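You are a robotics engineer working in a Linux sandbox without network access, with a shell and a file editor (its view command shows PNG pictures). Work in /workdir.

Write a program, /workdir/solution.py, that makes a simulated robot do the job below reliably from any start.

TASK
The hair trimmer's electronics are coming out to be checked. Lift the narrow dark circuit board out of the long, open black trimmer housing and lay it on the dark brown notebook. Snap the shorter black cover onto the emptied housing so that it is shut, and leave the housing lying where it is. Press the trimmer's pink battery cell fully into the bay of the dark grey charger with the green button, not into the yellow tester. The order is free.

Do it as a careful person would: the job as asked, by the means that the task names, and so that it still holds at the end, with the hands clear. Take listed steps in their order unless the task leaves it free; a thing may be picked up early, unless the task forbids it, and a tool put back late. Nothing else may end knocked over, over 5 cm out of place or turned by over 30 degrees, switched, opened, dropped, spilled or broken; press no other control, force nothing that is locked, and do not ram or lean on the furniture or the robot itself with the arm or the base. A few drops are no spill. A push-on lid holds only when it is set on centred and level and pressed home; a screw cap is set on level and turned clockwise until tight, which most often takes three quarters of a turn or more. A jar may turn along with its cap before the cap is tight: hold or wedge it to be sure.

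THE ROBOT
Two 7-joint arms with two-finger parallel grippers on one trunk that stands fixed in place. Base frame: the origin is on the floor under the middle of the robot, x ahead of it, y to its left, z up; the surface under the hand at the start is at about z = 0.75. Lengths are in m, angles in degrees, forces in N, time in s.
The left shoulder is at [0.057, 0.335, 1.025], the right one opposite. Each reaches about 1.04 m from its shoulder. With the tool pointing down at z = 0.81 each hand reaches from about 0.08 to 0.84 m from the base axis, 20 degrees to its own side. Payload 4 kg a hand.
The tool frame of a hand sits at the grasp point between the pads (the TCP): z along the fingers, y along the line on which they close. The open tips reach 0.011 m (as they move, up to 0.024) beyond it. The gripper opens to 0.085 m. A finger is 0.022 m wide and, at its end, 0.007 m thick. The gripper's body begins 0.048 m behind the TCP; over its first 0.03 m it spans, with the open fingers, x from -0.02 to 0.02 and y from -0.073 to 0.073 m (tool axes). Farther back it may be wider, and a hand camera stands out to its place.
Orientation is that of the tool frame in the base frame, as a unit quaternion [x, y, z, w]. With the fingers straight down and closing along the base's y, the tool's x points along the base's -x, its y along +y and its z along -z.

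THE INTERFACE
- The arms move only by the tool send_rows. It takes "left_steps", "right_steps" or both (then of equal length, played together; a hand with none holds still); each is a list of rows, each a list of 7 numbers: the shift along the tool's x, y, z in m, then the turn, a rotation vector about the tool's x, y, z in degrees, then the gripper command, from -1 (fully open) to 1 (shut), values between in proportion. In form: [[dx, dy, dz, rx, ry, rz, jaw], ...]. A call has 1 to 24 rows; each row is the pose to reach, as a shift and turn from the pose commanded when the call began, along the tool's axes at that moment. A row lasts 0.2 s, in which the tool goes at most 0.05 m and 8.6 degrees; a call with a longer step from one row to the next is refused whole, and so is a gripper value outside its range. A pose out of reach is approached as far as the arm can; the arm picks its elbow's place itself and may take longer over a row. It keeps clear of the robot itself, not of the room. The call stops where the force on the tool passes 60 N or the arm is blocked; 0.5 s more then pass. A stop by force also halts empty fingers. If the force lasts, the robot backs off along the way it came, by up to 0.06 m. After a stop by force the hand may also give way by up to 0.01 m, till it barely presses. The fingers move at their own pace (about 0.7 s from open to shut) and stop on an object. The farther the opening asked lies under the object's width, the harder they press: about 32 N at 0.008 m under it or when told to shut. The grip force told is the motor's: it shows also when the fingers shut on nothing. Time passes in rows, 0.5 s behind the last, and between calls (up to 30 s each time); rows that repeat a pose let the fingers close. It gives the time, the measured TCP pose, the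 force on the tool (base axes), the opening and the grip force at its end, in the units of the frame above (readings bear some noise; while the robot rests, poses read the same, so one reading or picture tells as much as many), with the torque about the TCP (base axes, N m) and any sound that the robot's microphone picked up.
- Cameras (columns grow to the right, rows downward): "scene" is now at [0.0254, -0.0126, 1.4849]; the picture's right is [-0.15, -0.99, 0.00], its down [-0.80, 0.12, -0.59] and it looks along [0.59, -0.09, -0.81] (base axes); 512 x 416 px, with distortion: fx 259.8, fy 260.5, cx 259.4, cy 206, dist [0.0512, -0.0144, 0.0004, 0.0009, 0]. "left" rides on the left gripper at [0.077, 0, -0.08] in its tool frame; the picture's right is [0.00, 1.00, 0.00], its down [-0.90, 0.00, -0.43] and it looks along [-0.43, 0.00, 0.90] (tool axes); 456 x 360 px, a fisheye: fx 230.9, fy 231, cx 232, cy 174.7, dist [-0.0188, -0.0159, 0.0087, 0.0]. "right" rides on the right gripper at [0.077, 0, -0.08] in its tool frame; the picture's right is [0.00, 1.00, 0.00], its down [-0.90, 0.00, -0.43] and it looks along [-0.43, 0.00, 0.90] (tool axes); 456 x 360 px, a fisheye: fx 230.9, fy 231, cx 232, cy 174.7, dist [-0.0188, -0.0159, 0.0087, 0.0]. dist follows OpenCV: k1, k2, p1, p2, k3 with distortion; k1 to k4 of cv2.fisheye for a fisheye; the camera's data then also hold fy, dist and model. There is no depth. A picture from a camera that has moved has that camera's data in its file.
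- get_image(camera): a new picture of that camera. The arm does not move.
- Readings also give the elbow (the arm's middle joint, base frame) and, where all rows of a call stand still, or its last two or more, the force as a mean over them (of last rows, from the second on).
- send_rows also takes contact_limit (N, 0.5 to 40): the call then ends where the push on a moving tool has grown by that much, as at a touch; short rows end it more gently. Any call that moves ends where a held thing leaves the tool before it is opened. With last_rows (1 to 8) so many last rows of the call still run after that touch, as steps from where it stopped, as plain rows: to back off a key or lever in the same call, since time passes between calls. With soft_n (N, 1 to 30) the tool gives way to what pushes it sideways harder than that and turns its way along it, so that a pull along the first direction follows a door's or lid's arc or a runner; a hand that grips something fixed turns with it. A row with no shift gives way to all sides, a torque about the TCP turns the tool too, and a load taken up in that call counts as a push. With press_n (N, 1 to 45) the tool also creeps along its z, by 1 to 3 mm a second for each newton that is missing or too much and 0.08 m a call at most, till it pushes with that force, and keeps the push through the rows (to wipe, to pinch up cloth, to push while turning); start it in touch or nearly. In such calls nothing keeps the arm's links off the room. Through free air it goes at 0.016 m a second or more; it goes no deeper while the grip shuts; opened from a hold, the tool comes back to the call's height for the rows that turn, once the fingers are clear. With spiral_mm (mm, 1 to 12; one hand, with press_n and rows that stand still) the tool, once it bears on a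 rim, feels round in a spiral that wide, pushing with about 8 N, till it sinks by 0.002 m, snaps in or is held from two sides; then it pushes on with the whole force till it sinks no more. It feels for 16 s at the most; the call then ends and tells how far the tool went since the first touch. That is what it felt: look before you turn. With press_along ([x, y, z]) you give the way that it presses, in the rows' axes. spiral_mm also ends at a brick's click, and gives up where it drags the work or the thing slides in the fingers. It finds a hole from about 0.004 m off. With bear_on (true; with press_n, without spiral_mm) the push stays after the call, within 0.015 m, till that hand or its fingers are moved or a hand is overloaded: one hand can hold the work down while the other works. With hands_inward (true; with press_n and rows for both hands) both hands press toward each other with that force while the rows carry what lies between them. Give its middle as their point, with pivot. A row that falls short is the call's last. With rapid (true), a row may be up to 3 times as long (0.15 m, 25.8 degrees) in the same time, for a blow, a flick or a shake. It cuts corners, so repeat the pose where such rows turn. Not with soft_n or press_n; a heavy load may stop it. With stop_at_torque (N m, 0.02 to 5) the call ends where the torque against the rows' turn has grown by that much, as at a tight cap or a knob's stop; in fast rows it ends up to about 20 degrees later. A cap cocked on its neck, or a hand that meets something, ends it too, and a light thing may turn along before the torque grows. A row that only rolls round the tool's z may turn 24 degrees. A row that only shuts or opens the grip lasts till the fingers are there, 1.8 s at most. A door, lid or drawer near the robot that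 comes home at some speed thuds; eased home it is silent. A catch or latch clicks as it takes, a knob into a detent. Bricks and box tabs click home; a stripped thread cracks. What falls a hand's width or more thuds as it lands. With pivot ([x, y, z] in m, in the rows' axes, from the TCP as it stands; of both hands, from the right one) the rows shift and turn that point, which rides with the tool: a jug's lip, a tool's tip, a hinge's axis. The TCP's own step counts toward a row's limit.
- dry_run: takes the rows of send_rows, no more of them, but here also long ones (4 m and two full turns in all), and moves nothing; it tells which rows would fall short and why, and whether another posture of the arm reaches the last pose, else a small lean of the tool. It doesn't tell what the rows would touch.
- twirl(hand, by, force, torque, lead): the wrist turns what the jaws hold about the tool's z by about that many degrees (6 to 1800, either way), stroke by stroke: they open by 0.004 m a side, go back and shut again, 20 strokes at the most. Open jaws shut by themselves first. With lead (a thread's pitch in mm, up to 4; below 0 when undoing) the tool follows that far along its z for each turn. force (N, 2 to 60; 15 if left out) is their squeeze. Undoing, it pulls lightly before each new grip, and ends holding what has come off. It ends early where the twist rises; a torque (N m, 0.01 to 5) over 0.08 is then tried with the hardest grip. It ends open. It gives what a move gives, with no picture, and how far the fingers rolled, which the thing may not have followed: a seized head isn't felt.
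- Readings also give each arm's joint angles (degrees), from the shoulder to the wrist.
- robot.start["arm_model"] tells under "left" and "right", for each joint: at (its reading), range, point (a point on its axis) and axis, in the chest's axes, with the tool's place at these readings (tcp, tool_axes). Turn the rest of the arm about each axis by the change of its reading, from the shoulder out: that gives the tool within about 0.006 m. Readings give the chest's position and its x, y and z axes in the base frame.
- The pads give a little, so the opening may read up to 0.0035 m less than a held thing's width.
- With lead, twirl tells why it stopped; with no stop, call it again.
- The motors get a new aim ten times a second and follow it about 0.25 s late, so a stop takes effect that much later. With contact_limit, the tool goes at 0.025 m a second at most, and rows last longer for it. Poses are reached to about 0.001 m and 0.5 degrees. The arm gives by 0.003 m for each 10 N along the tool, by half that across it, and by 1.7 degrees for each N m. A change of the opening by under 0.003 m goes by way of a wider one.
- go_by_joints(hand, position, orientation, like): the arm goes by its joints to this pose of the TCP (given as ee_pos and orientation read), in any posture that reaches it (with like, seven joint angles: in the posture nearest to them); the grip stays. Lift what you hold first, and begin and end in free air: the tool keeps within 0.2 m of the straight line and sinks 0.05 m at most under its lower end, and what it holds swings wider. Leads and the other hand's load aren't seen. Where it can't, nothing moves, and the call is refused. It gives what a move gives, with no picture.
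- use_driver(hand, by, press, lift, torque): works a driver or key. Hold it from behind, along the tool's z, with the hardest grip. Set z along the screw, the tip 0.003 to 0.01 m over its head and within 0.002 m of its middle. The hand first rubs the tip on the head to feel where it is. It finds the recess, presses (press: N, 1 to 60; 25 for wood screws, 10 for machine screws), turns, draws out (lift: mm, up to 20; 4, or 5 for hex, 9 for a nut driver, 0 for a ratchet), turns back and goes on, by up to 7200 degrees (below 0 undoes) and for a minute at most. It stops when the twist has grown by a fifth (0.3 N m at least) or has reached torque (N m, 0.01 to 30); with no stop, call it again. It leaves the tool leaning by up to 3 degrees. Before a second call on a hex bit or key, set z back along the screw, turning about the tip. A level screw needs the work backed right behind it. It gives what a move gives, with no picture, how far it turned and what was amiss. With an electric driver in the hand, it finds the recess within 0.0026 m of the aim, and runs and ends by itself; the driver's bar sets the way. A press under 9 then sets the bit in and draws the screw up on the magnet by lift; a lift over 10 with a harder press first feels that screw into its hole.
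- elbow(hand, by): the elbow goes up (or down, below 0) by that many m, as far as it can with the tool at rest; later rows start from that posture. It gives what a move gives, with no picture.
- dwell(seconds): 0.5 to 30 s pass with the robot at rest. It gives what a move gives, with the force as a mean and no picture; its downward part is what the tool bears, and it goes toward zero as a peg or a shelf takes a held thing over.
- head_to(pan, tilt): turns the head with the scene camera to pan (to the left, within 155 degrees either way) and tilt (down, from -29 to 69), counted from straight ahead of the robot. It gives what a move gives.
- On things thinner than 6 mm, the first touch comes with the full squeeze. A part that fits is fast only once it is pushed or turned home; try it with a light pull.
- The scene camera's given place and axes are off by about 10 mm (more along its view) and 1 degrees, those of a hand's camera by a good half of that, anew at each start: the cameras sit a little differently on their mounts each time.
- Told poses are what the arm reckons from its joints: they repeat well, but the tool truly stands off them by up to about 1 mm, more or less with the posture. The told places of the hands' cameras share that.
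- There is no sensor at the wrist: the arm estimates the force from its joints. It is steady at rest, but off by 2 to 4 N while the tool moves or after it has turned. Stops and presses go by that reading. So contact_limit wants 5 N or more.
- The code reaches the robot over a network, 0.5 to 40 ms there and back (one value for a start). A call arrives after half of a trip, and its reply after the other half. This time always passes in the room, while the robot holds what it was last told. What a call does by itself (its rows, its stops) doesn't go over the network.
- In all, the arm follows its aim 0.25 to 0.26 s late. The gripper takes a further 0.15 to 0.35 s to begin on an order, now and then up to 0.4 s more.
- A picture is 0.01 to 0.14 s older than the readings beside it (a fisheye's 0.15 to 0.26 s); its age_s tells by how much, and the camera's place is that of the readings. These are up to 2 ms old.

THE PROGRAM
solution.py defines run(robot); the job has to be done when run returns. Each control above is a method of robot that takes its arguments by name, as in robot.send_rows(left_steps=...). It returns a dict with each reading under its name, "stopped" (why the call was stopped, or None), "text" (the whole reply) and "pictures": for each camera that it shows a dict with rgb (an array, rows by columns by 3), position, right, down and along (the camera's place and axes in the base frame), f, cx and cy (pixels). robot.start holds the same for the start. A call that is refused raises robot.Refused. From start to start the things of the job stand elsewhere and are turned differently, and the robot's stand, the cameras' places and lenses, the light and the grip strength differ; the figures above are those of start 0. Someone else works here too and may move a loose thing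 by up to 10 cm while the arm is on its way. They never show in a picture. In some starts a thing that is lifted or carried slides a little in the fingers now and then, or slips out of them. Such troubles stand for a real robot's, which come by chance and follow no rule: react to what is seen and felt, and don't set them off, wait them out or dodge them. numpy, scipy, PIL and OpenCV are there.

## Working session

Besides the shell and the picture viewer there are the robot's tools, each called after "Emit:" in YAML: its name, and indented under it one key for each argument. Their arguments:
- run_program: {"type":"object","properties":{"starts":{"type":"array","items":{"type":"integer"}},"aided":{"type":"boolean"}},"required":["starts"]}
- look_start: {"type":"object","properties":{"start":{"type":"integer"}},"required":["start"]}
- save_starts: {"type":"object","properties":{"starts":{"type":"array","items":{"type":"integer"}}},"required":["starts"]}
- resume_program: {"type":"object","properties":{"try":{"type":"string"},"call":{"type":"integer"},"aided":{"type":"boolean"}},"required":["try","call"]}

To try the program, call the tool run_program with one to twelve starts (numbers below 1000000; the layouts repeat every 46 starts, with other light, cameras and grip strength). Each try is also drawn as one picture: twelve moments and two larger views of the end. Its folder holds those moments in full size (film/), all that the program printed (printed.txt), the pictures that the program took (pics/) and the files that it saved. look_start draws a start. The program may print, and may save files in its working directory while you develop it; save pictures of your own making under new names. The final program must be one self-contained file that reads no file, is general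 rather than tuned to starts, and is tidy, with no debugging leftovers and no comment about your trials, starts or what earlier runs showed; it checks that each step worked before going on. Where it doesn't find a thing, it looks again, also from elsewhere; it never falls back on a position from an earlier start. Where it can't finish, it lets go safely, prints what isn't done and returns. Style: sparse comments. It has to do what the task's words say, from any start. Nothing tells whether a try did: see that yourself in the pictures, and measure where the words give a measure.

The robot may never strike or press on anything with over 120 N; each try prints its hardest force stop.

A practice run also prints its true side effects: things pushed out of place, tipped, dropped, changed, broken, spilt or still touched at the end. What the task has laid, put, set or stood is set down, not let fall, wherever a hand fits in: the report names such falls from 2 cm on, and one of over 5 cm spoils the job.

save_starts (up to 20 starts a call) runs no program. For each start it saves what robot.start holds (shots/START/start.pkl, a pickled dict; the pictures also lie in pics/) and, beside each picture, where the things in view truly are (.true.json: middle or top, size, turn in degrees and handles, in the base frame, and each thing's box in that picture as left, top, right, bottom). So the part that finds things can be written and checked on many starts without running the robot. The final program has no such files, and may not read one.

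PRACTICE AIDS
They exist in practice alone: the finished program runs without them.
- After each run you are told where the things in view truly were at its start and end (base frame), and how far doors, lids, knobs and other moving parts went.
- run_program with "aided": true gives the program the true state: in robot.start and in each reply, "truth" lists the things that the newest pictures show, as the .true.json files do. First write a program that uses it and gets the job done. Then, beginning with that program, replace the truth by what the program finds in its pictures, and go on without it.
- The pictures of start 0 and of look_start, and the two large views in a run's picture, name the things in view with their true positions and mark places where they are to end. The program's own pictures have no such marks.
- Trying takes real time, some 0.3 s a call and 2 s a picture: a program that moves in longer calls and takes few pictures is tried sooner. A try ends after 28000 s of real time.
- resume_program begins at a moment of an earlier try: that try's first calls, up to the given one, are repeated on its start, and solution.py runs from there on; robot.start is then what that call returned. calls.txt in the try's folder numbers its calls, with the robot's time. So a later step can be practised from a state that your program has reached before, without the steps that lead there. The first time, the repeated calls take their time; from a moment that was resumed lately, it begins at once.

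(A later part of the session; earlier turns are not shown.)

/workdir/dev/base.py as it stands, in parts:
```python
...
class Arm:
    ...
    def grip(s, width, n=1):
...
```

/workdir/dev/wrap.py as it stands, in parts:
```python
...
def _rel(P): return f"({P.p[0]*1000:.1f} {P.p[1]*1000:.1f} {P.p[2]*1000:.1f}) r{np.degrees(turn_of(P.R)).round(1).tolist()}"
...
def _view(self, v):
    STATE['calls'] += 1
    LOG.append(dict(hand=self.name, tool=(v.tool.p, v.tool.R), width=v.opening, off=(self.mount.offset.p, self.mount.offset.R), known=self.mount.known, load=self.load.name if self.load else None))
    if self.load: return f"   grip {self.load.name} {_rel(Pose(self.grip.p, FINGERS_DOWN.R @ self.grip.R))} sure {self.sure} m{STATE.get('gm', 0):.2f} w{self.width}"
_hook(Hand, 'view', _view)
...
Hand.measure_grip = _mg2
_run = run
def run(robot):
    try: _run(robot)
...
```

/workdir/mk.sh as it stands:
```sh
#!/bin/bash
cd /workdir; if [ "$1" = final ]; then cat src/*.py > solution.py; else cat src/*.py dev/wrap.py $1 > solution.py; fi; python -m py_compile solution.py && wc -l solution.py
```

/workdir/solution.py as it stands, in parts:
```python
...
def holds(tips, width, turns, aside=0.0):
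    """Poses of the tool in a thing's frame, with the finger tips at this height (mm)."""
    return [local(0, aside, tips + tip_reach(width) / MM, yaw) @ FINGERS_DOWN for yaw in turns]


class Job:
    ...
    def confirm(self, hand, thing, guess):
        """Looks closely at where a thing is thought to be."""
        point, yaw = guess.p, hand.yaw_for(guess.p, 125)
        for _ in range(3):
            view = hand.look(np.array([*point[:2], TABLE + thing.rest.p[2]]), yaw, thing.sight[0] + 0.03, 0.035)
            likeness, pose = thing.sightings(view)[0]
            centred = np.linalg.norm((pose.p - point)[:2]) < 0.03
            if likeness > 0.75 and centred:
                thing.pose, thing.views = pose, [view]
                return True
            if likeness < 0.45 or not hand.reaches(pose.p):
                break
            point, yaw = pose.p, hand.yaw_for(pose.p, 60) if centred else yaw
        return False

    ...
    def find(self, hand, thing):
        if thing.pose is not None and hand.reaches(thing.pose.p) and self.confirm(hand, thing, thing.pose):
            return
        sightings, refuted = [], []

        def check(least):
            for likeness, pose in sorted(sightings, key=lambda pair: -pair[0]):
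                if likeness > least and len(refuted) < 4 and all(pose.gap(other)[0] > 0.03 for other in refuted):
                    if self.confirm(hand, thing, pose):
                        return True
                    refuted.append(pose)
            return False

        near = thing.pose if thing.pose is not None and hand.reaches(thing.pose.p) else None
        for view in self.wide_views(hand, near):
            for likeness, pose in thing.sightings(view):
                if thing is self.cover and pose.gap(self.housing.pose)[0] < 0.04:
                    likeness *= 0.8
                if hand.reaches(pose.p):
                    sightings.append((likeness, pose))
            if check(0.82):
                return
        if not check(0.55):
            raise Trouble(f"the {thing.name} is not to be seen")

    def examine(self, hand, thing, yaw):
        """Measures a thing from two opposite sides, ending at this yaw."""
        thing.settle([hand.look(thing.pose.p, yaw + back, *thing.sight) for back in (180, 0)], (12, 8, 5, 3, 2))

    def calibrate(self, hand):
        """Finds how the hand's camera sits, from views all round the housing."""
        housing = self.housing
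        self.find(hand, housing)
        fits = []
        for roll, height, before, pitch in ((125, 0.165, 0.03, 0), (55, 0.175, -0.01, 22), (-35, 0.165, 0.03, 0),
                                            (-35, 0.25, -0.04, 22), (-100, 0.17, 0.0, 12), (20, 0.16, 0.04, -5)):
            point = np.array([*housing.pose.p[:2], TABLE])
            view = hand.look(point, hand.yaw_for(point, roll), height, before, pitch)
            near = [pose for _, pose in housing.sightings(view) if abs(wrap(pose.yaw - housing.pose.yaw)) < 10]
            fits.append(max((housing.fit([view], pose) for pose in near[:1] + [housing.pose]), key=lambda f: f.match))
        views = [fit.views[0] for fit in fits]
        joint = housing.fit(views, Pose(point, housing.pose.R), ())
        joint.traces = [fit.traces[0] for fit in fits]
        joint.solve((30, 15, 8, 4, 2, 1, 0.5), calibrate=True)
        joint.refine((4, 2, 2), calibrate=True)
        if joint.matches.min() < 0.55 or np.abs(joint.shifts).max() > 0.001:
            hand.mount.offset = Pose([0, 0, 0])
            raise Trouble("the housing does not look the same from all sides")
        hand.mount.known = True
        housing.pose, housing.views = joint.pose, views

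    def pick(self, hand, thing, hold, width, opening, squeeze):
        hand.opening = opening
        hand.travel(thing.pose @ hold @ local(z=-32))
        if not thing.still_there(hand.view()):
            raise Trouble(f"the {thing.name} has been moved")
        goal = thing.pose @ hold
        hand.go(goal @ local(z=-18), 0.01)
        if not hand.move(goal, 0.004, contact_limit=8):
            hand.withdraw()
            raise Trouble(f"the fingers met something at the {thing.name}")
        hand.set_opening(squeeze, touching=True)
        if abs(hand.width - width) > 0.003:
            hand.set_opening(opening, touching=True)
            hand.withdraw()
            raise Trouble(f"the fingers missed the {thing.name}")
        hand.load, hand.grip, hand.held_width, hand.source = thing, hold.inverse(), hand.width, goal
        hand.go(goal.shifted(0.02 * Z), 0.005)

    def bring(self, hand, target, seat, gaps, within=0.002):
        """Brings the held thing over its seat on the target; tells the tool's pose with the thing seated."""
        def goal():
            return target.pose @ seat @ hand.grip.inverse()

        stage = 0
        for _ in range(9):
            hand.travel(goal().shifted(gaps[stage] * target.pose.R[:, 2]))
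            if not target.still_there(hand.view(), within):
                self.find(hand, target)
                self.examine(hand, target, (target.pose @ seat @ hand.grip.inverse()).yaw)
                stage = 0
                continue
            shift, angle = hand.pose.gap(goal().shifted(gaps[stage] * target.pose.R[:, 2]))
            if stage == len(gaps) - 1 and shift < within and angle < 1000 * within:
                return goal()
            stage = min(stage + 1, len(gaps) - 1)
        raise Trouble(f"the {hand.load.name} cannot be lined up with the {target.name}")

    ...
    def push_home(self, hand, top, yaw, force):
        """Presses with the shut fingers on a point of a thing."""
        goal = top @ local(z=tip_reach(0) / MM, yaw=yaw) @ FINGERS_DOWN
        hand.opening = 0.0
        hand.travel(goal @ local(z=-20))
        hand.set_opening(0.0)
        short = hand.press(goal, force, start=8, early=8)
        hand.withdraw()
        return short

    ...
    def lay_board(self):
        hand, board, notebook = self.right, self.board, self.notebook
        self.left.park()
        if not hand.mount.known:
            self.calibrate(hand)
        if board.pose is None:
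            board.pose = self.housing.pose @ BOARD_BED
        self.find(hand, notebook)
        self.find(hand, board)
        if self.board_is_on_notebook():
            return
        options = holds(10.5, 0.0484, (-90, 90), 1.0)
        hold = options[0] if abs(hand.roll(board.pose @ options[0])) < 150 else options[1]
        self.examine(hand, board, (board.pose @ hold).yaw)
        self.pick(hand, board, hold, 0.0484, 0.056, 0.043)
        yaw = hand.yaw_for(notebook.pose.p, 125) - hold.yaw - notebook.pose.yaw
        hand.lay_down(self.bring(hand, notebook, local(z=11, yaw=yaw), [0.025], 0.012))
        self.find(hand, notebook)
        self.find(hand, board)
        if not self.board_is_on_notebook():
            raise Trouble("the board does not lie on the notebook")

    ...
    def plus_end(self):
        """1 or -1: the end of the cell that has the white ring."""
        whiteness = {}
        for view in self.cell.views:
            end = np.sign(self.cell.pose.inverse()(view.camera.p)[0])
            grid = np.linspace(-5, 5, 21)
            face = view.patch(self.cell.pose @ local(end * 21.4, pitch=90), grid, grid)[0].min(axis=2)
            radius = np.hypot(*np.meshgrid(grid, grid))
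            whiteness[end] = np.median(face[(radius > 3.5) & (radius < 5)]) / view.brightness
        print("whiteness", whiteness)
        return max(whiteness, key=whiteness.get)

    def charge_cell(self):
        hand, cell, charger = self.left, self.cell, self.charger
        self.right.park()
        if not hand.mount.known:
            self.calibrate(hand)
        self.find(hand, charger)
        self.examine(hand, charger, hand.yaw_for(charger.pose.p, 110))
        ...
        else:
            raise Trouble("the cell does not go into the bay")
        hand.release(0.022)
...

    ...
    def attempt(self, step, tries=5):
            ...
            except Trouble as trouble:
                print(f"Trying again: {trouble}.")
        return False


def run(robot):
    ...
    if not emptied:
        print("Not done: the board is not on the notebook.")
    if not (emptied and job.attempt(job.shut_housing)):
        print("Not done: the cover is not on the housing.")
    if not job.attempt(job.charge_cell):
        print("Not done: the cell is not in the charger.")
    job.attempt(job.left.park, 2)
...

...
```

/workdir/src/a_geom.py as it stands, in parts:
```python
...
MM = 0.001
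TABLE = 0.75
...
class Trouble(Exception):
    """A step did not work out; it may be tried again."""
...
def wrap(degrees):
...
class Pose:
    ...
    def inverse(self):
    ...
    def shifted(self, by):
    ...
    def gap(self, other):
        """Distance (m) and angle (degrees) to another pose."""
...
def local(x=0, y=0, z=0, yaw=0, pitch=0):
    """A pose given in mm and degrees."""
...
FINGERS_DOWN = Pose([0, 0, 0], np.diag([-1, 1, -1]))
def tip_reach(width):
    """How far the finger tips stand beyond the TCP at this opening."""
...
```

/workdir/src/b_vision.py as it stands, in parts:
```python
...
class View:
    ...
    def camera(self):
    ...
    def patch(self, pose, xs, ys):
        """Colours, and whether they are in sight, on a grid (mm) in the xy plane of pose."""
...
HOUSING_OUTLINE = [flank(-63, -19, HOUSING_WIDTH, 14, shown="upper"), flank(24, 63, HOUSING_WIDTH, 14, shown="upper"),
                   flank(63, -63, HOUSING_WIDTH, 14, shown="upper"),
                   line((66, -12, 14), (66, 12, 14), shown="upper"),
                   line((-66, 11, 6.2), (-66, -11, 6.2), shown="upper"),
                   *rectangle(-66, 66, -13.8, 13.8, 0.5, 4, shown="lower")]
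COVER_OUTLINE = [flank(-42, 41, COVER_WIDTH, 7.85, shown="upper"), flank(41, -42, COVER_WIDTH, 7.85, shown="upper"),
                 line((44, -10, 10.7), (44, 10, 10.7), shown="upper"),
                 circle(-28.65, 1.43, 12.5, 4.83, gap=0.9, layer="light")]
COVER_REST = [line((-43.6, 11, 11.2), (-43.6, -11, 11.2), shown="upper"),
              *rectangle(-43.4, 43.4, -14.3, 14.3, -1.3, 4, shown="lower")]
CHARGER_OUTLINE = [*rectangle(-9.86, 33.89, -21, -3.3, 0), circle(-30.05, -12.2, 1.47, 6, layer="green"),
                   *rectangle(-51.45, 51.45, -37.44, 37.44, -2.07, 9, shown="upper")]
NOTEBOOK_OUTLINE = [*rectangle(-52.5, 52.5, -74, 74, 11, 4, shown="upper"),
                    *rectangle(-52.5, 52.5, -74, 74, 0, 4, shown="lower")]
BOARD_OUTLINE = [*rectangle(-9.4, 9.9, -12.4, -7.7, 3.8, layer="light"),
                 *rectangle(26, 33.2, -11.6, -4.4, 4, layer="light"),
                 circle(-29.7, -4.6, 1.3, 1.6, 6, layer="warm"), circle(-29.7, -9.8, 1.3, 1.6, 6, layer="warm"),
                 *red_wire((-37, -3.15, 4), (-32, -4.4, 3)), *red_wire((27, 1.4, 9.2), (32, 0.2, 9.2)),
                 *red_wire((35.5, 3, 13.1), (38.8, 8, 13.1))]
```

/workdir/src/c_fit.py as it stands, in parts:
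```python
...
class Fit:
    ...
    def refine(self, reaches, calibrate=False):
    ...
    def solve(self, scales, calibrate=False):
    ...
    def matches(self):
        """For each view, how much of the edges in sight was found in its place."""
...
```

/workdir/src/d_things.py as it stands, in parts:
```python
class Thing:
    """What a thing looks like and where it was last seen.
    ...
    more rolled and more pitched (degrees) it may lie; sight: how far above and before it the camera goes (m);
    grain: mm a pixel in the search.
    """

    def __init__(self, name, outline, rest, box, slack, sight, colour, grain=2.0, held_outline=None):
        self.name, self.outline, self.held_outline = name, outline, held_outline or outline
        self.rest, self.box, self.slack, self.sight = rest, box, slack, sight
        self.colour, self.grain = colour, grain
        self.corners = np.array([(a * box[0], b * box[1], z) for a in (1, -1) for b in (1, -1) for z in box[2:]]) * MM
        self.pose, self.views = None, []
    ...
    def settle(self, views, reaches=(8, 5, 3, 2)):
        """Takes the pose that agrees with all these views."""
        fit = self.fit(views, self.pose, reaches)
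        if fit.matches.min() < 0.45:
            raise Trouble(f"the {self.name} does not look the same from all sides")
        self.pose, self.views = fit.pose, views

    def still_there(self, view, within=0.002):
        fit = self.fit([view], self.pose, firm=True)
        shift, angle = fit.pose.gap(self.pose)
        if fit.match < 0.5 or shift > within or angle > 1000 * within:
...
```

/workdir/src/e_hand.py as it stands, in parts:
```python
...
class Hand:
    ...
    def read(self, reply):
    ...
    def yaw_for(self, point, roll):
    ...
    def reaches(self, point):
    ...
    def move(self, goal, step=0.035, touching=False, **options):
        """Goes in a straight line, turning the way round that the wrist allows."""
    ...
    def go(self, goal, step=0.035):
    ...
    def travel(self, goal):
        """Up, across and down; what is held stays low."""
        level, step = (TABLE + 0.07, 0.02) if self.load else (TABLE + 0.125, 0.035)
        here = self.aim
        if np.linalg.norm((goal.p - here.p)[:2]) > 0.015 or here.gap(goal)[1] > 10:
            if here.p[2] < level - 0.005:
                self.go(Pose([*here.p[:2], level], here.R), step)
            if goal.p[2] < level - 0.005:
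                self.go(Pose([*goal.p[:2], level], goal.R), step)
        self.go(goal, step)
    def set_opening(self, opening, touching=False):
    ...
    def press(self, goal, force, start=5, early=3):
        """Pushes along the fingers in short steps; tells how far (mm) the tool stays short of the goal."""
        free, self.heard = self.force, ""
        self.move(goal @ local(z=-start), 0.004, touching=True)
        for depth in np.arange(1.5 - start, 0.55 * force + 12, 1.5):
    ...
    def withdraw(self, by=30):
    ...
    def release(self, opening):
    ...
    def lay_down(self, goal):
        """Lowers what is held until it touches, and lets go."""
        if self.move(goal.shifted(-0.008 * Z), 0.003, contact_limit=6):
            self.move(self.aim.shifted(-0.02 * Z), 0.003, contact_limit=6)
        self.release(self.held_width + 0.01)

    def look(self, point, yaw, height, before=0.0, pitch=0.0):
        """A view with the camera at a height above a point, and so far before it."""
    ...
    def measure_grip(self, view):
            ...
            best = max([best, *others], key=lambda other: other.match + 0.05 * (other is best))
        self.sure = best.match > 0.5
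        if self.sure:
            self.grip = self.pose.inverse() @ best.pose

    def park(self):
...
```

Emit:
run_program:
  starts: [0]
  aided: true

```text
start 0: the program ran to its end; ended at 29 s after 28 calls; force stops 0; side effects: board is still touched; board tab is still touched; picture: runs/016_start0/film.png
truly, at the start (base frame, m): circuit board middle [0.37, 0.022, 0.76], turned 90.0 degrees; dark notebook middle [0.391, -0.351, 0.755], turned 134.0 degrees; trimmer housing middle [0.37, 0.001, 0.757], turned 90.0 degrees; battery cell middle [0.386, 0.233, 0.757], turned -93.0 degrees; cell charger bay top [0.601, 0.378, 0.774], turned 18.0 degrees; contact cleaner nozzle middle [0.584, -0.366, 0.964], slid to -0.0 (shut 0.0, open 0.003); charger button middle [0.581, 0.341, 0.775], slid to -0.0 (shut 0.0, open 0.001); contact cleaner can middle [0.584, -0.358, 0.853], turned 90.0 degrees; computer mouse middle [0.585, -0.2, 0.772], turned 174.0 degrees; cell charger cord middle [0.538, 0.401, 0.763]; cell charger middle [0.606, 0.362, 0.768], turned 18.0 degrees; cell charger plug middle [0.575, 0.477, 0.806], turned 0.0 degrees; flux tin lid middle [0.584, -0.098, 0.768], turned 90.0 degrees; stubby screwdriver middle [0.518, -0.26, 0.766], turned 95.0 degrees; flux brush middle [0.518, -0.103, 0.754], turned -92.0 degrees; flux tin middle [0.584, -0.098, 0.761], turned 90.0 degrees
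truly, at the end (base frame, m): circuit board middle [0.366, -0.278, 0.787], turned 31.0 degrees; dark notebook middle [0.391, -0.351, 0.755], turned 134.0 degrees; trimmer housing middle [0.37, 0.001, 0.757], turned 90.0 degrees; battery cell middle [0.386, 0.233, 0.757], turned -93.0 degrees; cell charger bay top [0.601, 0.378, 0.774], turned 18.0 degrees; circuit board spring contact middle [0.348, -0.285, 0.787], slid to -0.0006 (shut -0.001, open 0.002); notebook cover middle [0.391, -0.351, 0.761], turned to -0.0 degrees (shut 0.0, open 178.0); stubby screwdriver middle [0.518, -0.26, 0.766], turned 95.0 degrees; clear tape roll middle [0.582, -0.298, 0.762], turned 90.0 degrees; computer mouse middle [0.585, -0.2, 0.772], turned 174.0 degrees; contact cleaner can middle [0.584, -0.358, 0.853], turned 90.0 degrees; flux brush middle [0.518, -0.103, 0.754], turned -92.0 degrees; contact cleaner nozzle middle [0.584, -0.366, 0.964], slid to -0.0 (shut 0.0, open 0.003); flux tin lid middle [0.584, -0.098, 0.768], turned 90.0 degrees; flux tin middle [0.584, -0.098, 0.761], turned 90.0 degrees; combination pliers handle middle [0.66, -0.275, 0.759], turned to 0.0 degrees (shut 0.0, open 28.0)
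truly, parts that move: contact cleaner nozzle slides from 0 (shut) to 3 (open) mm: -0 at the start, -0 to -0 on the way, -0 at the end; charger button slides from 0 (shut) to 1 (open) mm: -0 at the start, -0 to -0 on the way, -0 at the end; circuit board spring contact slides from -1 (shut) to 2 (open) mm: -0.6 at the start, -0.6 to -0.6 on the way, -0.6 at the end; trimmer power button slides from 0 (shut) to 1 (open) mm: -0 at the start, -0 to -0 on the way, -0 at the end; motor spring clip slides from -1 (shut) to 1 (open) mm: -0.6 at the start, -0.6 to -0.6 on the way, -0.6 at the end; notebook cover turns from 0 (shut) to 178 (open) degrees: -0 at the start, -0 to -0 on the way, -0 at the end; combination pliers handle turns from 0 (shut) to 28 (open) degrees: 0 at the start, 0 to 0 on the way, 0 at the end
-1.0:0 -0.1:-0 0.7:1 1.8:0 2.9:0 3.2:2 3.3:3 3.7:5 3.9:6 4.3:8 [('t board', [0.37, 0.022, 0.76], 90.0, 0, None), ('contact', [0.367, 0.003, 0.759], None, None, -0.0006)]
0.044 0.0481 [-2.2 -1.3  5.3] [('t board', [0.37, 0.022, 0.76], 90.0, 1, None), ('contact', [0.367, 0.003, 0.76], None, None, -0.0006)]
0.042 0.0481 [-1.3 -1.1  5.2] [('t board', [0.37, 0.022, 0.76], 90.0, 1, None), ('contact', [0.367, 0.003, 0.76], None, None, -0.0006)]
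0.0 0.0481 [-1.4 -0.3  4.9] [('t board', [0.37, 0.022, 0.76], 90.0, 1, None), ('contact', [0.367, 0.003, 0.76], None, None, -0.0006)]
0.0481 [('t board', [0.37, 0.022, 0.787], 90.0, 2, None), ('contact', [0.367, 0.003, 0.787], None, None, -0.0006)]
0.0481 [ 0.3689 -0.1242  0.8105] [('t board', [0.368, -0.128, 0.788], 61.0, 2, None), ('contact', [0.356, -0.143, 0.787], None, None, -0.0006)]
0.0481 [ 0.369  -0.2749  0.8104] [('t board', [0.366, -0.278, 0.787], 31.0, 2, None), ('contact', [0.348, -0.285, 0.787], None, None, -0.0006)]
```

```bash
cd /workdir && python - <<'E'
import json,glob,numpy as np
for s in range(60):
    T={}
    for f in glob.glob(f'shots/{s}/pics/*.true.json'):
        for t in json.load(open(f))['things']: T[t['name']]=t
    g=lambda n,k='centre': T.get(n,{}).get(k)
    nb=g('dark notebook'); can=g('contact cleaner can')
    tall=[(n,t['centre'],t['foot_top_z'][1]) for n,t in T.items() if 'foot_top_z' in t and t['foot_top_z'][1]>0.80 and n not in('contact cleaner can','cell charger plug')]
    ch=T.get('cell charger',{})
    d=np.hypot(nb[0]-can[0],nb[1]-can[1]) if nb and can else None
    if s<46 or ch.get('tilt',0)>5: print(s,nb and nb[:2],can and can[:2],d and round(d,3),'cell',g('battery cell') and g('battery cell')[:2],'ch',ch.get('centre'),ch.get('yaw'),ch.get('tilt'),[(n[:8],c[:2],z) for n,c,z in tall])
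E
```

```text
0 [0.391, -0.351] [0.584, -0.358] 0.193 cell [0.386, 0.233] ch [0.606, 0.362, 0.768] 18.0 0 []
1 [0.318, -0.381] [0.584, -0.408] 0.267 cell [0.326, 0.216] ch None None None []
2 [0.328, -0.395] [0.584, -0.358] 0.259 cell [0.446, -0.064] ch None None None []
3 [0.407, -0.339] [0.584, -0.408] 0.19 cell [0.453, -0.139] ch None None None []
4 [0.355, -0.281] [0.634, -0.358] 0.289 cell [0.509, 0.396] ch None None None []
5 [0.415, -0.405] None None cell [0.497, 0.11] ch None None None []
6 [0.339, -0.199] [0.634, -0.308] 0.314 cell [0.497, -0.01] ch [0.669, 0.32, 0.768] -22.0 0 []
7 [0.307, -0.333] [0.584, -0.408] 0.287 cell [0.418, 0.055] ch None None None []
8 [0.283, -0.276] None None cell [0.446, 0.128] ch [0.592, 0.37, 0.768] 12.0 0 []
9 [0.409, -0.304] None None cell [0.485, 0.113] ch [0.676, 0.279, 0.768] -21.0 0 []
10 [0.418, -0.268] None None cell [0.505, 0.352] ch [0.652, 0.409, 0.771] 171.0 3 []
11 [0.289, -0.438] [0.584, -0.408] 0.297 cell [0.258, 0.137] ch [0.66, 0.278, 0.765] -7.0 165 []
12 [0.326, -0.296] None None cell [0.241, 0.12] ch [0.606, 0.362, 0.769] 133.0 1 []
13 [0.395, -0.324] None None cell [0.38, 0.363] ch [0.656, 0.412, 0.768] 56.0 0 []
14 [0.41, -0.404] [0.584, -0.358] 0.18 cell [0.317, 0.273] ch None None None []
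15 [0.356, -0.154] [0.584, -0.358] 0.306 cell [0.314, -0.031] ch None None None []
16 [0.342, -0.371] [0.584, -0.358] 0.242 cell [0.411, 0.109] ch None None None []
17 [0.315, -0.242] [0.584, -0.358] 0.293 cell [0.408, 0.325] ch None None None []
18 [0.356, -0.173] None None cell [0.231, 0.159] ch [0.606, 0.362, 0.768] -9.0 0 []
19 [0.294, -0.261] [0.584, -0.308] 0.294 cell [0.379, 0.37] ch [0.603, 0.409, 0.771] 177.0 3 []
20 [0.393, -0.252] None None cell [0.447, 0.324] ch [0.57, 0.356, 0.774] -153.0 6 []
21 [0.378, -0.251] None None cell [0.423, 0.125] ch [0.571, 0.239, 0.768] -136.0 0 []
22 [0.329, -0.369] [0.634, -0.358] 0.305 cell [0.432, 0.251] ch None None None []
23 [0.3, -0.432] None None cell [0.392, 0.295] ch [0.599, 0.355, 0.772] -131.0 4 []
24 [0.35, -0.291] None None cell [0.377, 0.343] ch None None None []
25 [0.402, -0.323] [0.634, -0.408] 0.247 cell [0.511, 0.214] ch [0.656, 0.312, 0.768] 2.0 0 []
26 [0.451, -0.43] [0.634, -0.358] 0.197 cell [0.341, -0.016] ch None None None []
27 [0.384, -0.208] None None cell [0.465, 0.186] ch [0.552, 0.256, 0.772] -132.0 4 []
28 [0.394, -0.385] [0.584, -0.358] 0.192 cell [0.385, 0.241] ch [0.597, 0.349, 0.774] -146.0 6 []
29 [0.294, -0.181] None None cell [0.331, 0.241] ch [0.606, 0.362, 0.768] -16.0 0 []
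30 [0.317, -0.088] None None cell [0.527, 0.266] ch [0.623, 0.341, 0.768] 174.0 0 []
31 [0.384, -0.358] [0.584, -0.358] 0.2 cell [0.317, 0.323] ch [0.606, 0.362, 0.768] 28.0 0 []
32 [0.4, -0.198] None None cell [0.452, -0.002] ch [0.606, 0.362, 0.768] -2.0 0 []
33 [0.358, -0.212] [0.634, -0.408] 0.339 cell [0.514, -0.118] ch [0.653, 0.326, 0.768] -180.0 0 []
34 [0.316, -0.233] [0.584, -0.308] 0.278 cell [0.457, -0.002] ch [0.606, 0.412, 0.768] -63.0 0 []
35 [0.371, -0.22] None None cell [0.462, 0.308] ch [0.555, 0.251, 0.773] -151.0 5 []
36 [0.298, -0.351] [0.584, -0.408] 0.292 cell [0.319, 0.246] ch [0.606, 0.312, 0.768] 32.0 0 []
37 [0.382, -0.364] [0.634, -0.308] 0.258 cell [0.485, 0.106] ch [0.656, 0.412, 0.769] 130.0 1 []
38 [0.382, -0.271] None None cell [0.379, 0.07] ch [0.583, 0.263, 0.772] 19.0 3 []
39 [0.274, -0.023] None None cell [0.463, 0.42] ch None None None []
40 [0.402, -0.361] None None cell [0.38, 0.281] ch [0.606, 0.412, 0.768] 22.0 0 []
41 [0.398, -0.453] None None cell [0.357, 0.219] ch [0.578, 0.32, 0.774] 117.0 10 []
42 [0.341, -0.224] None None cell [0.384, 0.296] ch [0.577, 0.284, 0.768] -63.0 0 []
43 [0.396, -0.411] [0.584, -0.408] 0.188 cell [0.472, -0.109] ch [0.586, 0.207, 0.768] -75.0 0 []
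44 [0.311, -0.322] None None cell [0.475, 0.365] ch [0.562, 0.331, 0.769] 146.0 1 []
45 [0.305, -0.286] [0.584, -0.358] 0.288 cell [0.269, 0.252] ch None None None []
```

```bash
cd /workdir && python - <<'E'
import re
def sub(path, old, new, count=1):
    s=open(path).read(); assert old in s, (path, old); open(path,'w').write(s.replace(old,new,count))

# things
sub('src/d_things.py','''    grain: mm a pixel in the search.
    """

    def __init__(self, name, outline, rest, box, slack, sight, colour, grain=2.0, held_outline=None):
        self.name, self.outline, self.held_outline = name, outline, held_outline or outline
        self.rest, self.box, self.slack, self.sight = rest, box, slack, sight
        self.colour, self.grain = colour, grain
''','''    grain: mm a pixel in the search; play: how far it may shift and turn in the fingers, in the tool's axes.
    """

    def __init__(self, name, outline, colour, rest, box, slack, sight, grain=2.0, play=None, held_outline=None):
        self.name, self.outline, self.held_outline = name, outline, held_outline or outline
        self.rest, self.box, self.slack, self.sight = rest, box, slack, sight
        self.colour, self.grain, self.play = colour, grain, play
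''')
sub('src/d_things.py','''        fit = self.fit(views, self.pose, reaches)
        if fit.matches.min() < 0.45:
''','''        fit = self.fit(views, self.pose, reaches)
        if fit.matches.min() < 0.7 and len(self.views) == 1 and len(views) > 1:
            # A single view leaves open whether it lies on something.
            ray = self.views[0].camera.p - self.pose.p
            raised = [self.pose.shifted(ray * height * MM / ray[2]) for height in range(6, 37, 6)]
            fit = max([fit] + [self.fit(views, pose, reaches) for pose in raised], key=lambda other: other.match)
        if fit.matches.min() < 0.45:
''')

# hand
sub('src/e_hand.py','''        level, step = (TABLE + 0.07, 0.02) if self.load else (TABLE + 0.125, 0.035)
        here = self.aim
        if np.linalg.norm((goal.p - here.p)[:2]) > 0.015 or here.gap(goal)[1] > 10:
''','''        level, step = (TABLE + 0.07, 0.02) if self.load else (TABLE + 0.125, 0.035)
        here = self.aim
        distance = np.linalg.norm((goal.p - here.p)[:2])
        if distance > 0.1:
            level = max(level, here.p[2], goal.p[2])
        if distance > 0.015 or here.gap(goal)[1] > 10:
''')
sub('src/e_hand.py','''        free, self.heard = self.force, ""
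''','''        free = self.force
''')
sub('src/e_hand.py','''        if self.move(goal.shifted(-0.008 * Z), 0.003, contact_limit=6):
            self.move(self.aim.shifted(-0.02 * Z), 0.003, contact_limit=6)
''','''        for limit in (6, 8):
            if not self.move(goal.shifted(-0.025 * Z), 0.003, contact_limit=limit):
                if self.pose.p[2] - goal.p[2] < 0.006:
                    break
''')
sub('src/e_hand.py','''        self.sure = best.match > 0.5
        if self.sure:
''','''        if best.match > 0.5:
''')
sub('dev/wrap.py',' sure {self.sure}','')
E
cat > src/f_job.py <<'E'
# ---------------------------------------------------------------- the job

BOARD_BED = local(24.5, 0, 2)
COVER_SEAT = local(22, 0, 13.3)
BAY = local(0, 16.8, 7)


def holds(tips, width, turns, aside=0.0):
    """Poses of the tool in a thing's frame, with the finger tips at this height (mm)."""
    return [local(0, aside, tips + tip_reach(width) / MM, yaw) @ FINGERS_DOWN for yaw in turns]


def misfit(thing, seat):
    """How far (mm) a thing's corners are off a seat, across and in height."""
    error = ((seat.inverse() @ thing.pose)(thing.corners) - thing.corners) / MM
    return np.abs(error[:, :2]).max(), np.abs(error[:, 2]).max()


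class Job:
    def __init__(self, robot):
        self.left, self.right = Hand(robot, "left"), Hand(robot, "right")
        self.housing = Thing("housing", HOUSING_OUTLINE, dark, local(), box=(66, 18, 0, 14), slack=(3, 0.1, 0.1),
                             sight=(0.18, 0.025))
        self.notebook = Thing("notebook", NOTEBOOK_OUTLINE, brown, local(), box=(53, 74, 0, 11), slack=(3, 0.1, 0.1),
                              sight=(0.28, 0.04), grain=3.0)
        self.charger = Thing("charger", CHARGER_OUTLINE, dark, local(z=25), box=(52, 38, -24, 13), slack=(4, 4, 4),
                             sight=(0.18, 0.035))
        self.board = Thing("board", BOARD_OUTLINE, dark, local(z=2), box=(44, 13, 0, 16), slack=(6, 0.1, 3),
                           sight=(0.16, 0.015), grain=1.0, play=(4, 1, 2, 0.5, 5, 1))
        self.cover = Thing("cover", COVER_OUTLINE + COVER_REST, dark, local(z=4.5, pitch=5), box=(45, 16.5, -3, 12),
                           slack=(6, 0.1, 3), sight=(0.16, 0.04), play=(6, 0.5, 2, 0.1, 3, 1),
                           held_outline=COVER_OUTLINE)
        self.cell = Thing("cell", cell_outline, pink, local(z=7), box=(22, 7, -7, 7), slack=(4, 0.1, 0.5),
                          sight=(0.15, 0.077), grain=1.8, play=(6, 0.3, 0.7, 0.1, 0.7, 0.2))
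        self.surveys = []

    # ------------------------------------------------------------ looking

    def confirm(self, hand, thing, guess):
        """Looks closely at where a thing is thought to be."""
        point, yaw = guess.p, hand.yaw_for(guess.p, 125)
        for _ in range(3):
            view = hand.look(np.array([*point[:2], TABLE + thing.rest.p[2]]), yaw, thing.sight[0] + 0.03, 0.04)
            likeness, pose = thing.sightings(view)[0]
            centred = np.linalg.norm((pose.p - point)[:2]) < 0.03
            if likeness > 0.75 and centred:
                thing.pose, thing.views = pose, [view]
                return True
            if likeness < 0.6 or not hand.reaches(pose.p) or pose.gap(guess)[0] > 0.15:
                break
            point, yaw = pose.p, hand.yaw_for(pose.p, 60) if centred else yaw
        return False

    def wide_views(self, hand, near):
        spots = [(x, y * hand.side) for x, y in ((0.38, 0.16), (0.55, 0.3), (0.38, -0.06), (0.33, 0.38), (0.54, 0.08))]
        if near is None:
            yield from self.surveys[::-1]
        else:
            spots.insert(0, near.p[:2])
        for spot in spots:
            point = np.array([*spot, TABLE])
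            try:
                self.surveys.append(hand.look(point, hand.yaw_for(point, 125), 0.37, 0.06))
            except Trouble:
                continue
            yield self.surveys[-1]

    def find(self, hand, thing):
        near = thing.pose if thing.pose is not None and hand.reaches(thing.pose.p) else None
        if near and self.confirm(hand, thing, near):
            return
        sightings, refuted = [], []

        def check(least):
            for likeness, pose in sorted(sightings, key=lambda pair: -pair[0]):
                if likeness > least and len(refuted) < 4 and all(pose.gap(other)[0] > 0.03 for other in refuted):
                    if self.confirm(hand, thing, pose):
                        return True
                    refuted.append(pose)
            return False

        for view in self.wide_views(hand, near):
            for likeness, pose in thing.sightings(view):
                if thing is self.cover and pose.gap(self.housing.pose)[0] < 0.04:
                    likeness *= 0.8
                if hand.reaches(pose.p):
                    sightings.append((likeness, pose))
            if check(0.82):
                return
        if not check(0.65):
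            raise Trouble(f"the {thing.name} is not to be seen")

    def examine(self, hand, thing, yaw):
        """Measures a thing from two opposite sides, ending at this yaw."""
        thing.settle([hand.look(thing.pose.p, yaw + back, *thing.sight) for back in (180, 0)], (12, 8, 5, 3, 2))

    def calibrate(self, hand):
        """Finds how the hand's camera sits, from views all round the housing."""
        housing = self.housing
        self.find(hand, housing)
        fits = []
        for roll, height, before, pitch in ((125, 0.165, 0.03, 0), (55, 0.175, -0.01, 22), (-35, 0.165, 0.03, 0),
                                            (-35, 0.25, -0.04, 22), (-100, 0.17, 0.0, 12), (20, 0.16, 0.04, -5)):
            point = np.array([*housing.pose.p[:2], TABLE])
            view = hand.look(point, hand.yaw_for(point, roll), height, before, pitch)
            near = [pose for _, pose in housing.sightings(view) if abs(wrap(pose.yaw - housing.pose.yaw)) < 10]
            fits.append(max((housing.fit([view], pose) for pose in near[:1] + [housing.pose]), key=lambda f: f.match))
        views = [fit.views[0] for fit in fits]
        joint = housing.fit(views, Pose(point, housing.pose.R), ())
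        joint.traces = [fit.traces[0] for fit in fits]
        joint.solve((30, 15, 8, 4, 2, 1, 0.5), calibrate=True)
        joint.refine((4, 2, 2), calibrate=True)
        if np.sort(joint.matches)[1] < 0.55 or np.abs(joint.shifts).max() > 0.001:
            hand.mount.offset = Pose([0, 0, 0])
            raise Trouble("the housing does not look the same from all sides")
        hand.mount.known = True
        housing.pose, housing.views = joint.pose, views

    # ------------------------------------------------------------ handling

    def prepare(self, hand):
        (self.right if hand is self.left else self.left).park()
        if not hand.mount.known:
            self.calibrate(hand)
        return hand

    def pick(self, hand, thing, hold, width, opening):
        hand.opening = opening
        hand.travel(thing.pose @ hold @ local(z=-32))
        if not thing.still_there(hand.view()):
            raise Trouble(f"the {thing.name} has been moved")
        goal = thing.pose @ hold
        hand.go(goal @ local(z=-18), 0.01)
        if not hand.move(goal, 0.004, contact_limit=8) and hand.pose.gap(goal)[0] > 0.0025:
            hand.withdraw()
            raise Trouble(f"the fingers met something at the {thing.name}")
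        hand.set_opening(0.0, touching=True)
        if abs(hand.width - width) > 0.003:
            hand.set_opening(opening, touching=True)
            hand.withdraw()
            raise Trouble(f"the fingers missed the {thing.name}")
        hand.load, hand.grip, hand.held_width, hand.source = thing, hand.pose.inverse() @ thing.pose, hand.width, goal
        hand.grip.p[1] = hold.inverse().p[1]
        hand.go(goal.shifted(0.02 * Z), 0.005)

    def bring(self, hand, target, seat, gaps, within=0.002):
        """Brings the held thing over its seat on the target; tells the tool's pose with the thing seated."""
        def goal():
            return target.pose @ seat @ hand.grip.inverse()

        stage = 0
        for _ in range(9):
            hand.travel(goal().shifted(gaps[stage] * target.pose.R[:, 2]))
            if not target.still_there(hand.view(), within):
                self.find(hand, target)
                self.examine(hand, target, goal().yaw)
                stage = 0
                continue
            shift, angle = hand.pose.gap(goal().shifted(gaps[stage] * target.pose.R[:, 2]))
            if stage == len(gaps) - 1 and shift < within and angle < 1000 * within:
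                return goal()
            stage = min(stage + 1, len(gaps) - 1)
        raise Trouble(f"the {hand.load.name} cannot be lined up with the {target.name}")

    def easiest(self, hand, options, *places):
        return min(options, key=lambda hold: max(abs(hand.roll(place @ hold)) for place in places))

    def push_home(self, hand, top, yaw, force):
        """Presses with the shut fingers on a point of a thing."""
        goal = top @ local(z=tip_reach(0) / MM, yaw=yaw) @ FINGERS_DOWN
        hand.opening = 0.0
        hand.travel(goal @ local(z=-20))
        hand.set_opening(0.0)
        hand.press(goal, force, start=8, early=8)
        hand.withdraw()

    # ------------------------------------------------------------ the board

    def board_is_on_notebook(self, hand):
        self.find(hand, self.notebook)
        self.find(hand, self.board)
        ends = (self.notebook.pose.inverse() @ self.board.pose)(self.board.corners * [0.75, 1, 0]) / MM
        return np.all(np.abs(ends[:, :2]) < self.notebook.box[:2])

    def lay_board(self):
        hand, board, notebook = self.prepare(self.right), self.board, self.notebook
        board.pose = board.pose or self.housing.pose @ BOARD_BED
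        if self.board_is_on_notebook(hand):
            return
        options = holds(9.2, 0.0482, (-90, 90), 1.0)
        hold = options[0] if abs(hand.roll(board.pose @ options[0])) < 150 else options[1]
        self.examine(hand, board, (board.pose @ hold).yaw)
        self.pick(hand, board, hold, 0.0482, 0.056)
        yaw = hand.yaw_for(notebook.pose.p, 125) - hold.yaw - notebook.pose.yaw
        hand.lay_down(self.bring(hand, notebook, local(z=11, yaw=yaw), [0.025], 0.012))
        if not self.board_is_on_notebook(hand):
            raise Trouble("the board does not lie on the notebook")

    # ------------------------------------------------------------ the cover

    def cover_sits(self, hand, yaw):
        self.examine(hand, self.cover, yaw)
        if self.cover.pose.gap(self.housing.pose @ COVER_SEAT)[0] > 0.02:
            return False
        self.housing.settle(self.cover.views)
        across, height = misfit(self.cover, self.housing.pose @ COVER_SEAT)
        return across < 2.5 and height < 3.5

    def shut_housing(self):
        hand, cover, housing = self.prepare(self.left), self.cover, self.housing
        self.find(hand, cover)
        hold = self.easiest(hand, holds(1.3, 0.0324, (0, 180)), cover.pose, housing.pose)
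        if self.cover_sits(hand, (cover.pose @ hold).yaw) and "snap" in hand.heard:
            return
        self.pick(hand, cover, hold, 0.0324, 0.043)
        hand.heard = ""
        for _ in range(3):
            goal = self.bring(hand, housing, COVER_SEAT, [0.028, 0.012], 0.0015)
            if hand.press(goal, 24) < 1.5 or "snap" in hand.heard:
                break
            hand.withdraw(20)
        else:
            raise Trouble("the cover does not go down on the housing")
        hand.release(0.043)
        sits = self.cover_sits(hand, goal.yaw)
        if sits and "snap" not in hand.heard:
            self.push_home(hand, cover.pose @ local(z=12), hold.yaw, 26)
            sits = self.cover_sits(hand, goal.yaw)
        if not (sits and "snap" in hand.heard):
            raise Trouble("the cover has not snapped on")

    # ------------------------------------------------------------ the cell

    def plus_end(self):
        """1 or -1: the end of the cell that has the white ring."""
        whiteness = {}
        for view in self.cell.views:
            end = np.sign(self.cell.pose.inverse()(view.camera.p)[0])
            grid = np.linspace(-5, 5, 21)
            face = view.patch(self.cell.pose @ local(end * 21.4, pitch=90), grid, grid)[0].min(axis=2)
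            radius = np.hypot(*np.meshgrid(grid, grid))
            whiteness[end] = np.median(face[(radius > 3.5) & (radius < 5)]) / view.brightness
        return max(whiteness, key=whiteness.get)

    def cell_misfit(self):
        return min(misfit(self.cell, self.charger.pose @ BAY @ local(yaw=yaw)) for yaw in (0, 180))

    def insert_cell(self, hand):
        cell, charger = self.cell, self.charger
        if self.plus_end() < 0:
            cell.pose = cell.pose @ local(yaw=180)
        hold = self.easiest(hand, holds(-3.8, 0.014, (0, 180)), cell.pose, charger.pose @ BAY)
        self.pick(hand, cell, hold, 0.014, 0.023)
        for _ in range(3):
            goal = self.bring(hand, charger, BAY, [0.028, 0.016], 0.0015)
            if hand.press(goal, 17, start=12, early=99) < 4.5:
                break
            hand.withdraw(20)
        else:
            raise Trouble("the cell does not go into the bay")
        hand.release(0.022)
        charger.settle([hand.view()])

    def charge_cell(self):
        hand, cell, charger = self.prepare(self.left), self.cell, self.charger
        self.find(hand, charger)
        self.examine(hand, charger, hand.yaw_for(charger.pose.p, 110))
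        self.find(hand, cell)
        self.examine(hand, cell, cell.pose.yaw)
        if self.cell_misfit()[0] > 4:
            self.insert_cell(hand)
        yaw = 180 * (abs(wrap(hand.pose.yaw - charger.pose.yaw)) > 90)
        self.push_home(hand, charger.pose @ BAY @ local(z=7), yaw, 18)
        self.examine(hand, charger, charger.pose.yaw + yaw)
        cell.pose, cell.views = charger.pose @ BAY, []
        cell.settle(charger.views)
        across, height = self.cell_misfit()
        if across > 3 or height > 1.8:
            raise Trouble("the cell is not down in the bay")

    # ------------------------------------------------------------ trying again

    def put_back(self):
        for hand in (self.left, self.right):
            if hand.load:
                hand.travel(hand.source.shifted(0.025 * Z))
                hand.lay_down(hand.source)

    def attempt(self, step, tries=5):
        for _ in range(tries):
            try:
                self.put_back()
                step()
                return True
            except Trouble as trouble:
                print(f"Trying again: {trouble}.")
        return False


def run(robot):
    job = Job(robot)
    emptied = job.attempt(job.lay_board)
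    if not emptied:
        print("Not done: the board is not on the notebook.")
    if not (emptied and job.attempt(job.shut_housing)):
        print("Not done: the cover is not on the housing.")
    if not job.attempt(job.charge_cell):
        print("Not done: the cell is not in the charger.")
    job.attempt(job.left.park, 2)
    job.attempt(job.right.park, 2)
E
python - <<'E'
s=open('/workdir/dev/wrap.py').read()
s=s.replace("_run = run\n","""_mf = misfit
def misfit(thing, seat):
    r = _mf(thing, seat)
    if r[0] < 15: print(f"   misfit {thing.name} {r[0]:.1f} {r[1]:.1f} {_rel(seat.inverse() @ thing.pose)}")
    return r
import builtins
_OUT = open('log.txt', 'w')
def print(*a):
    _OUT.write(' '.join(map(str, a)) + '\\n'); _OUT.flush()
    if not str(a[0]).startswith(('[', '   ')): builtins.print(*a)
_run = run
""")
open('/workdir/dev/wrap.py','w').write(s)
E
./mk.sh
```

```text
981 solution.py
```

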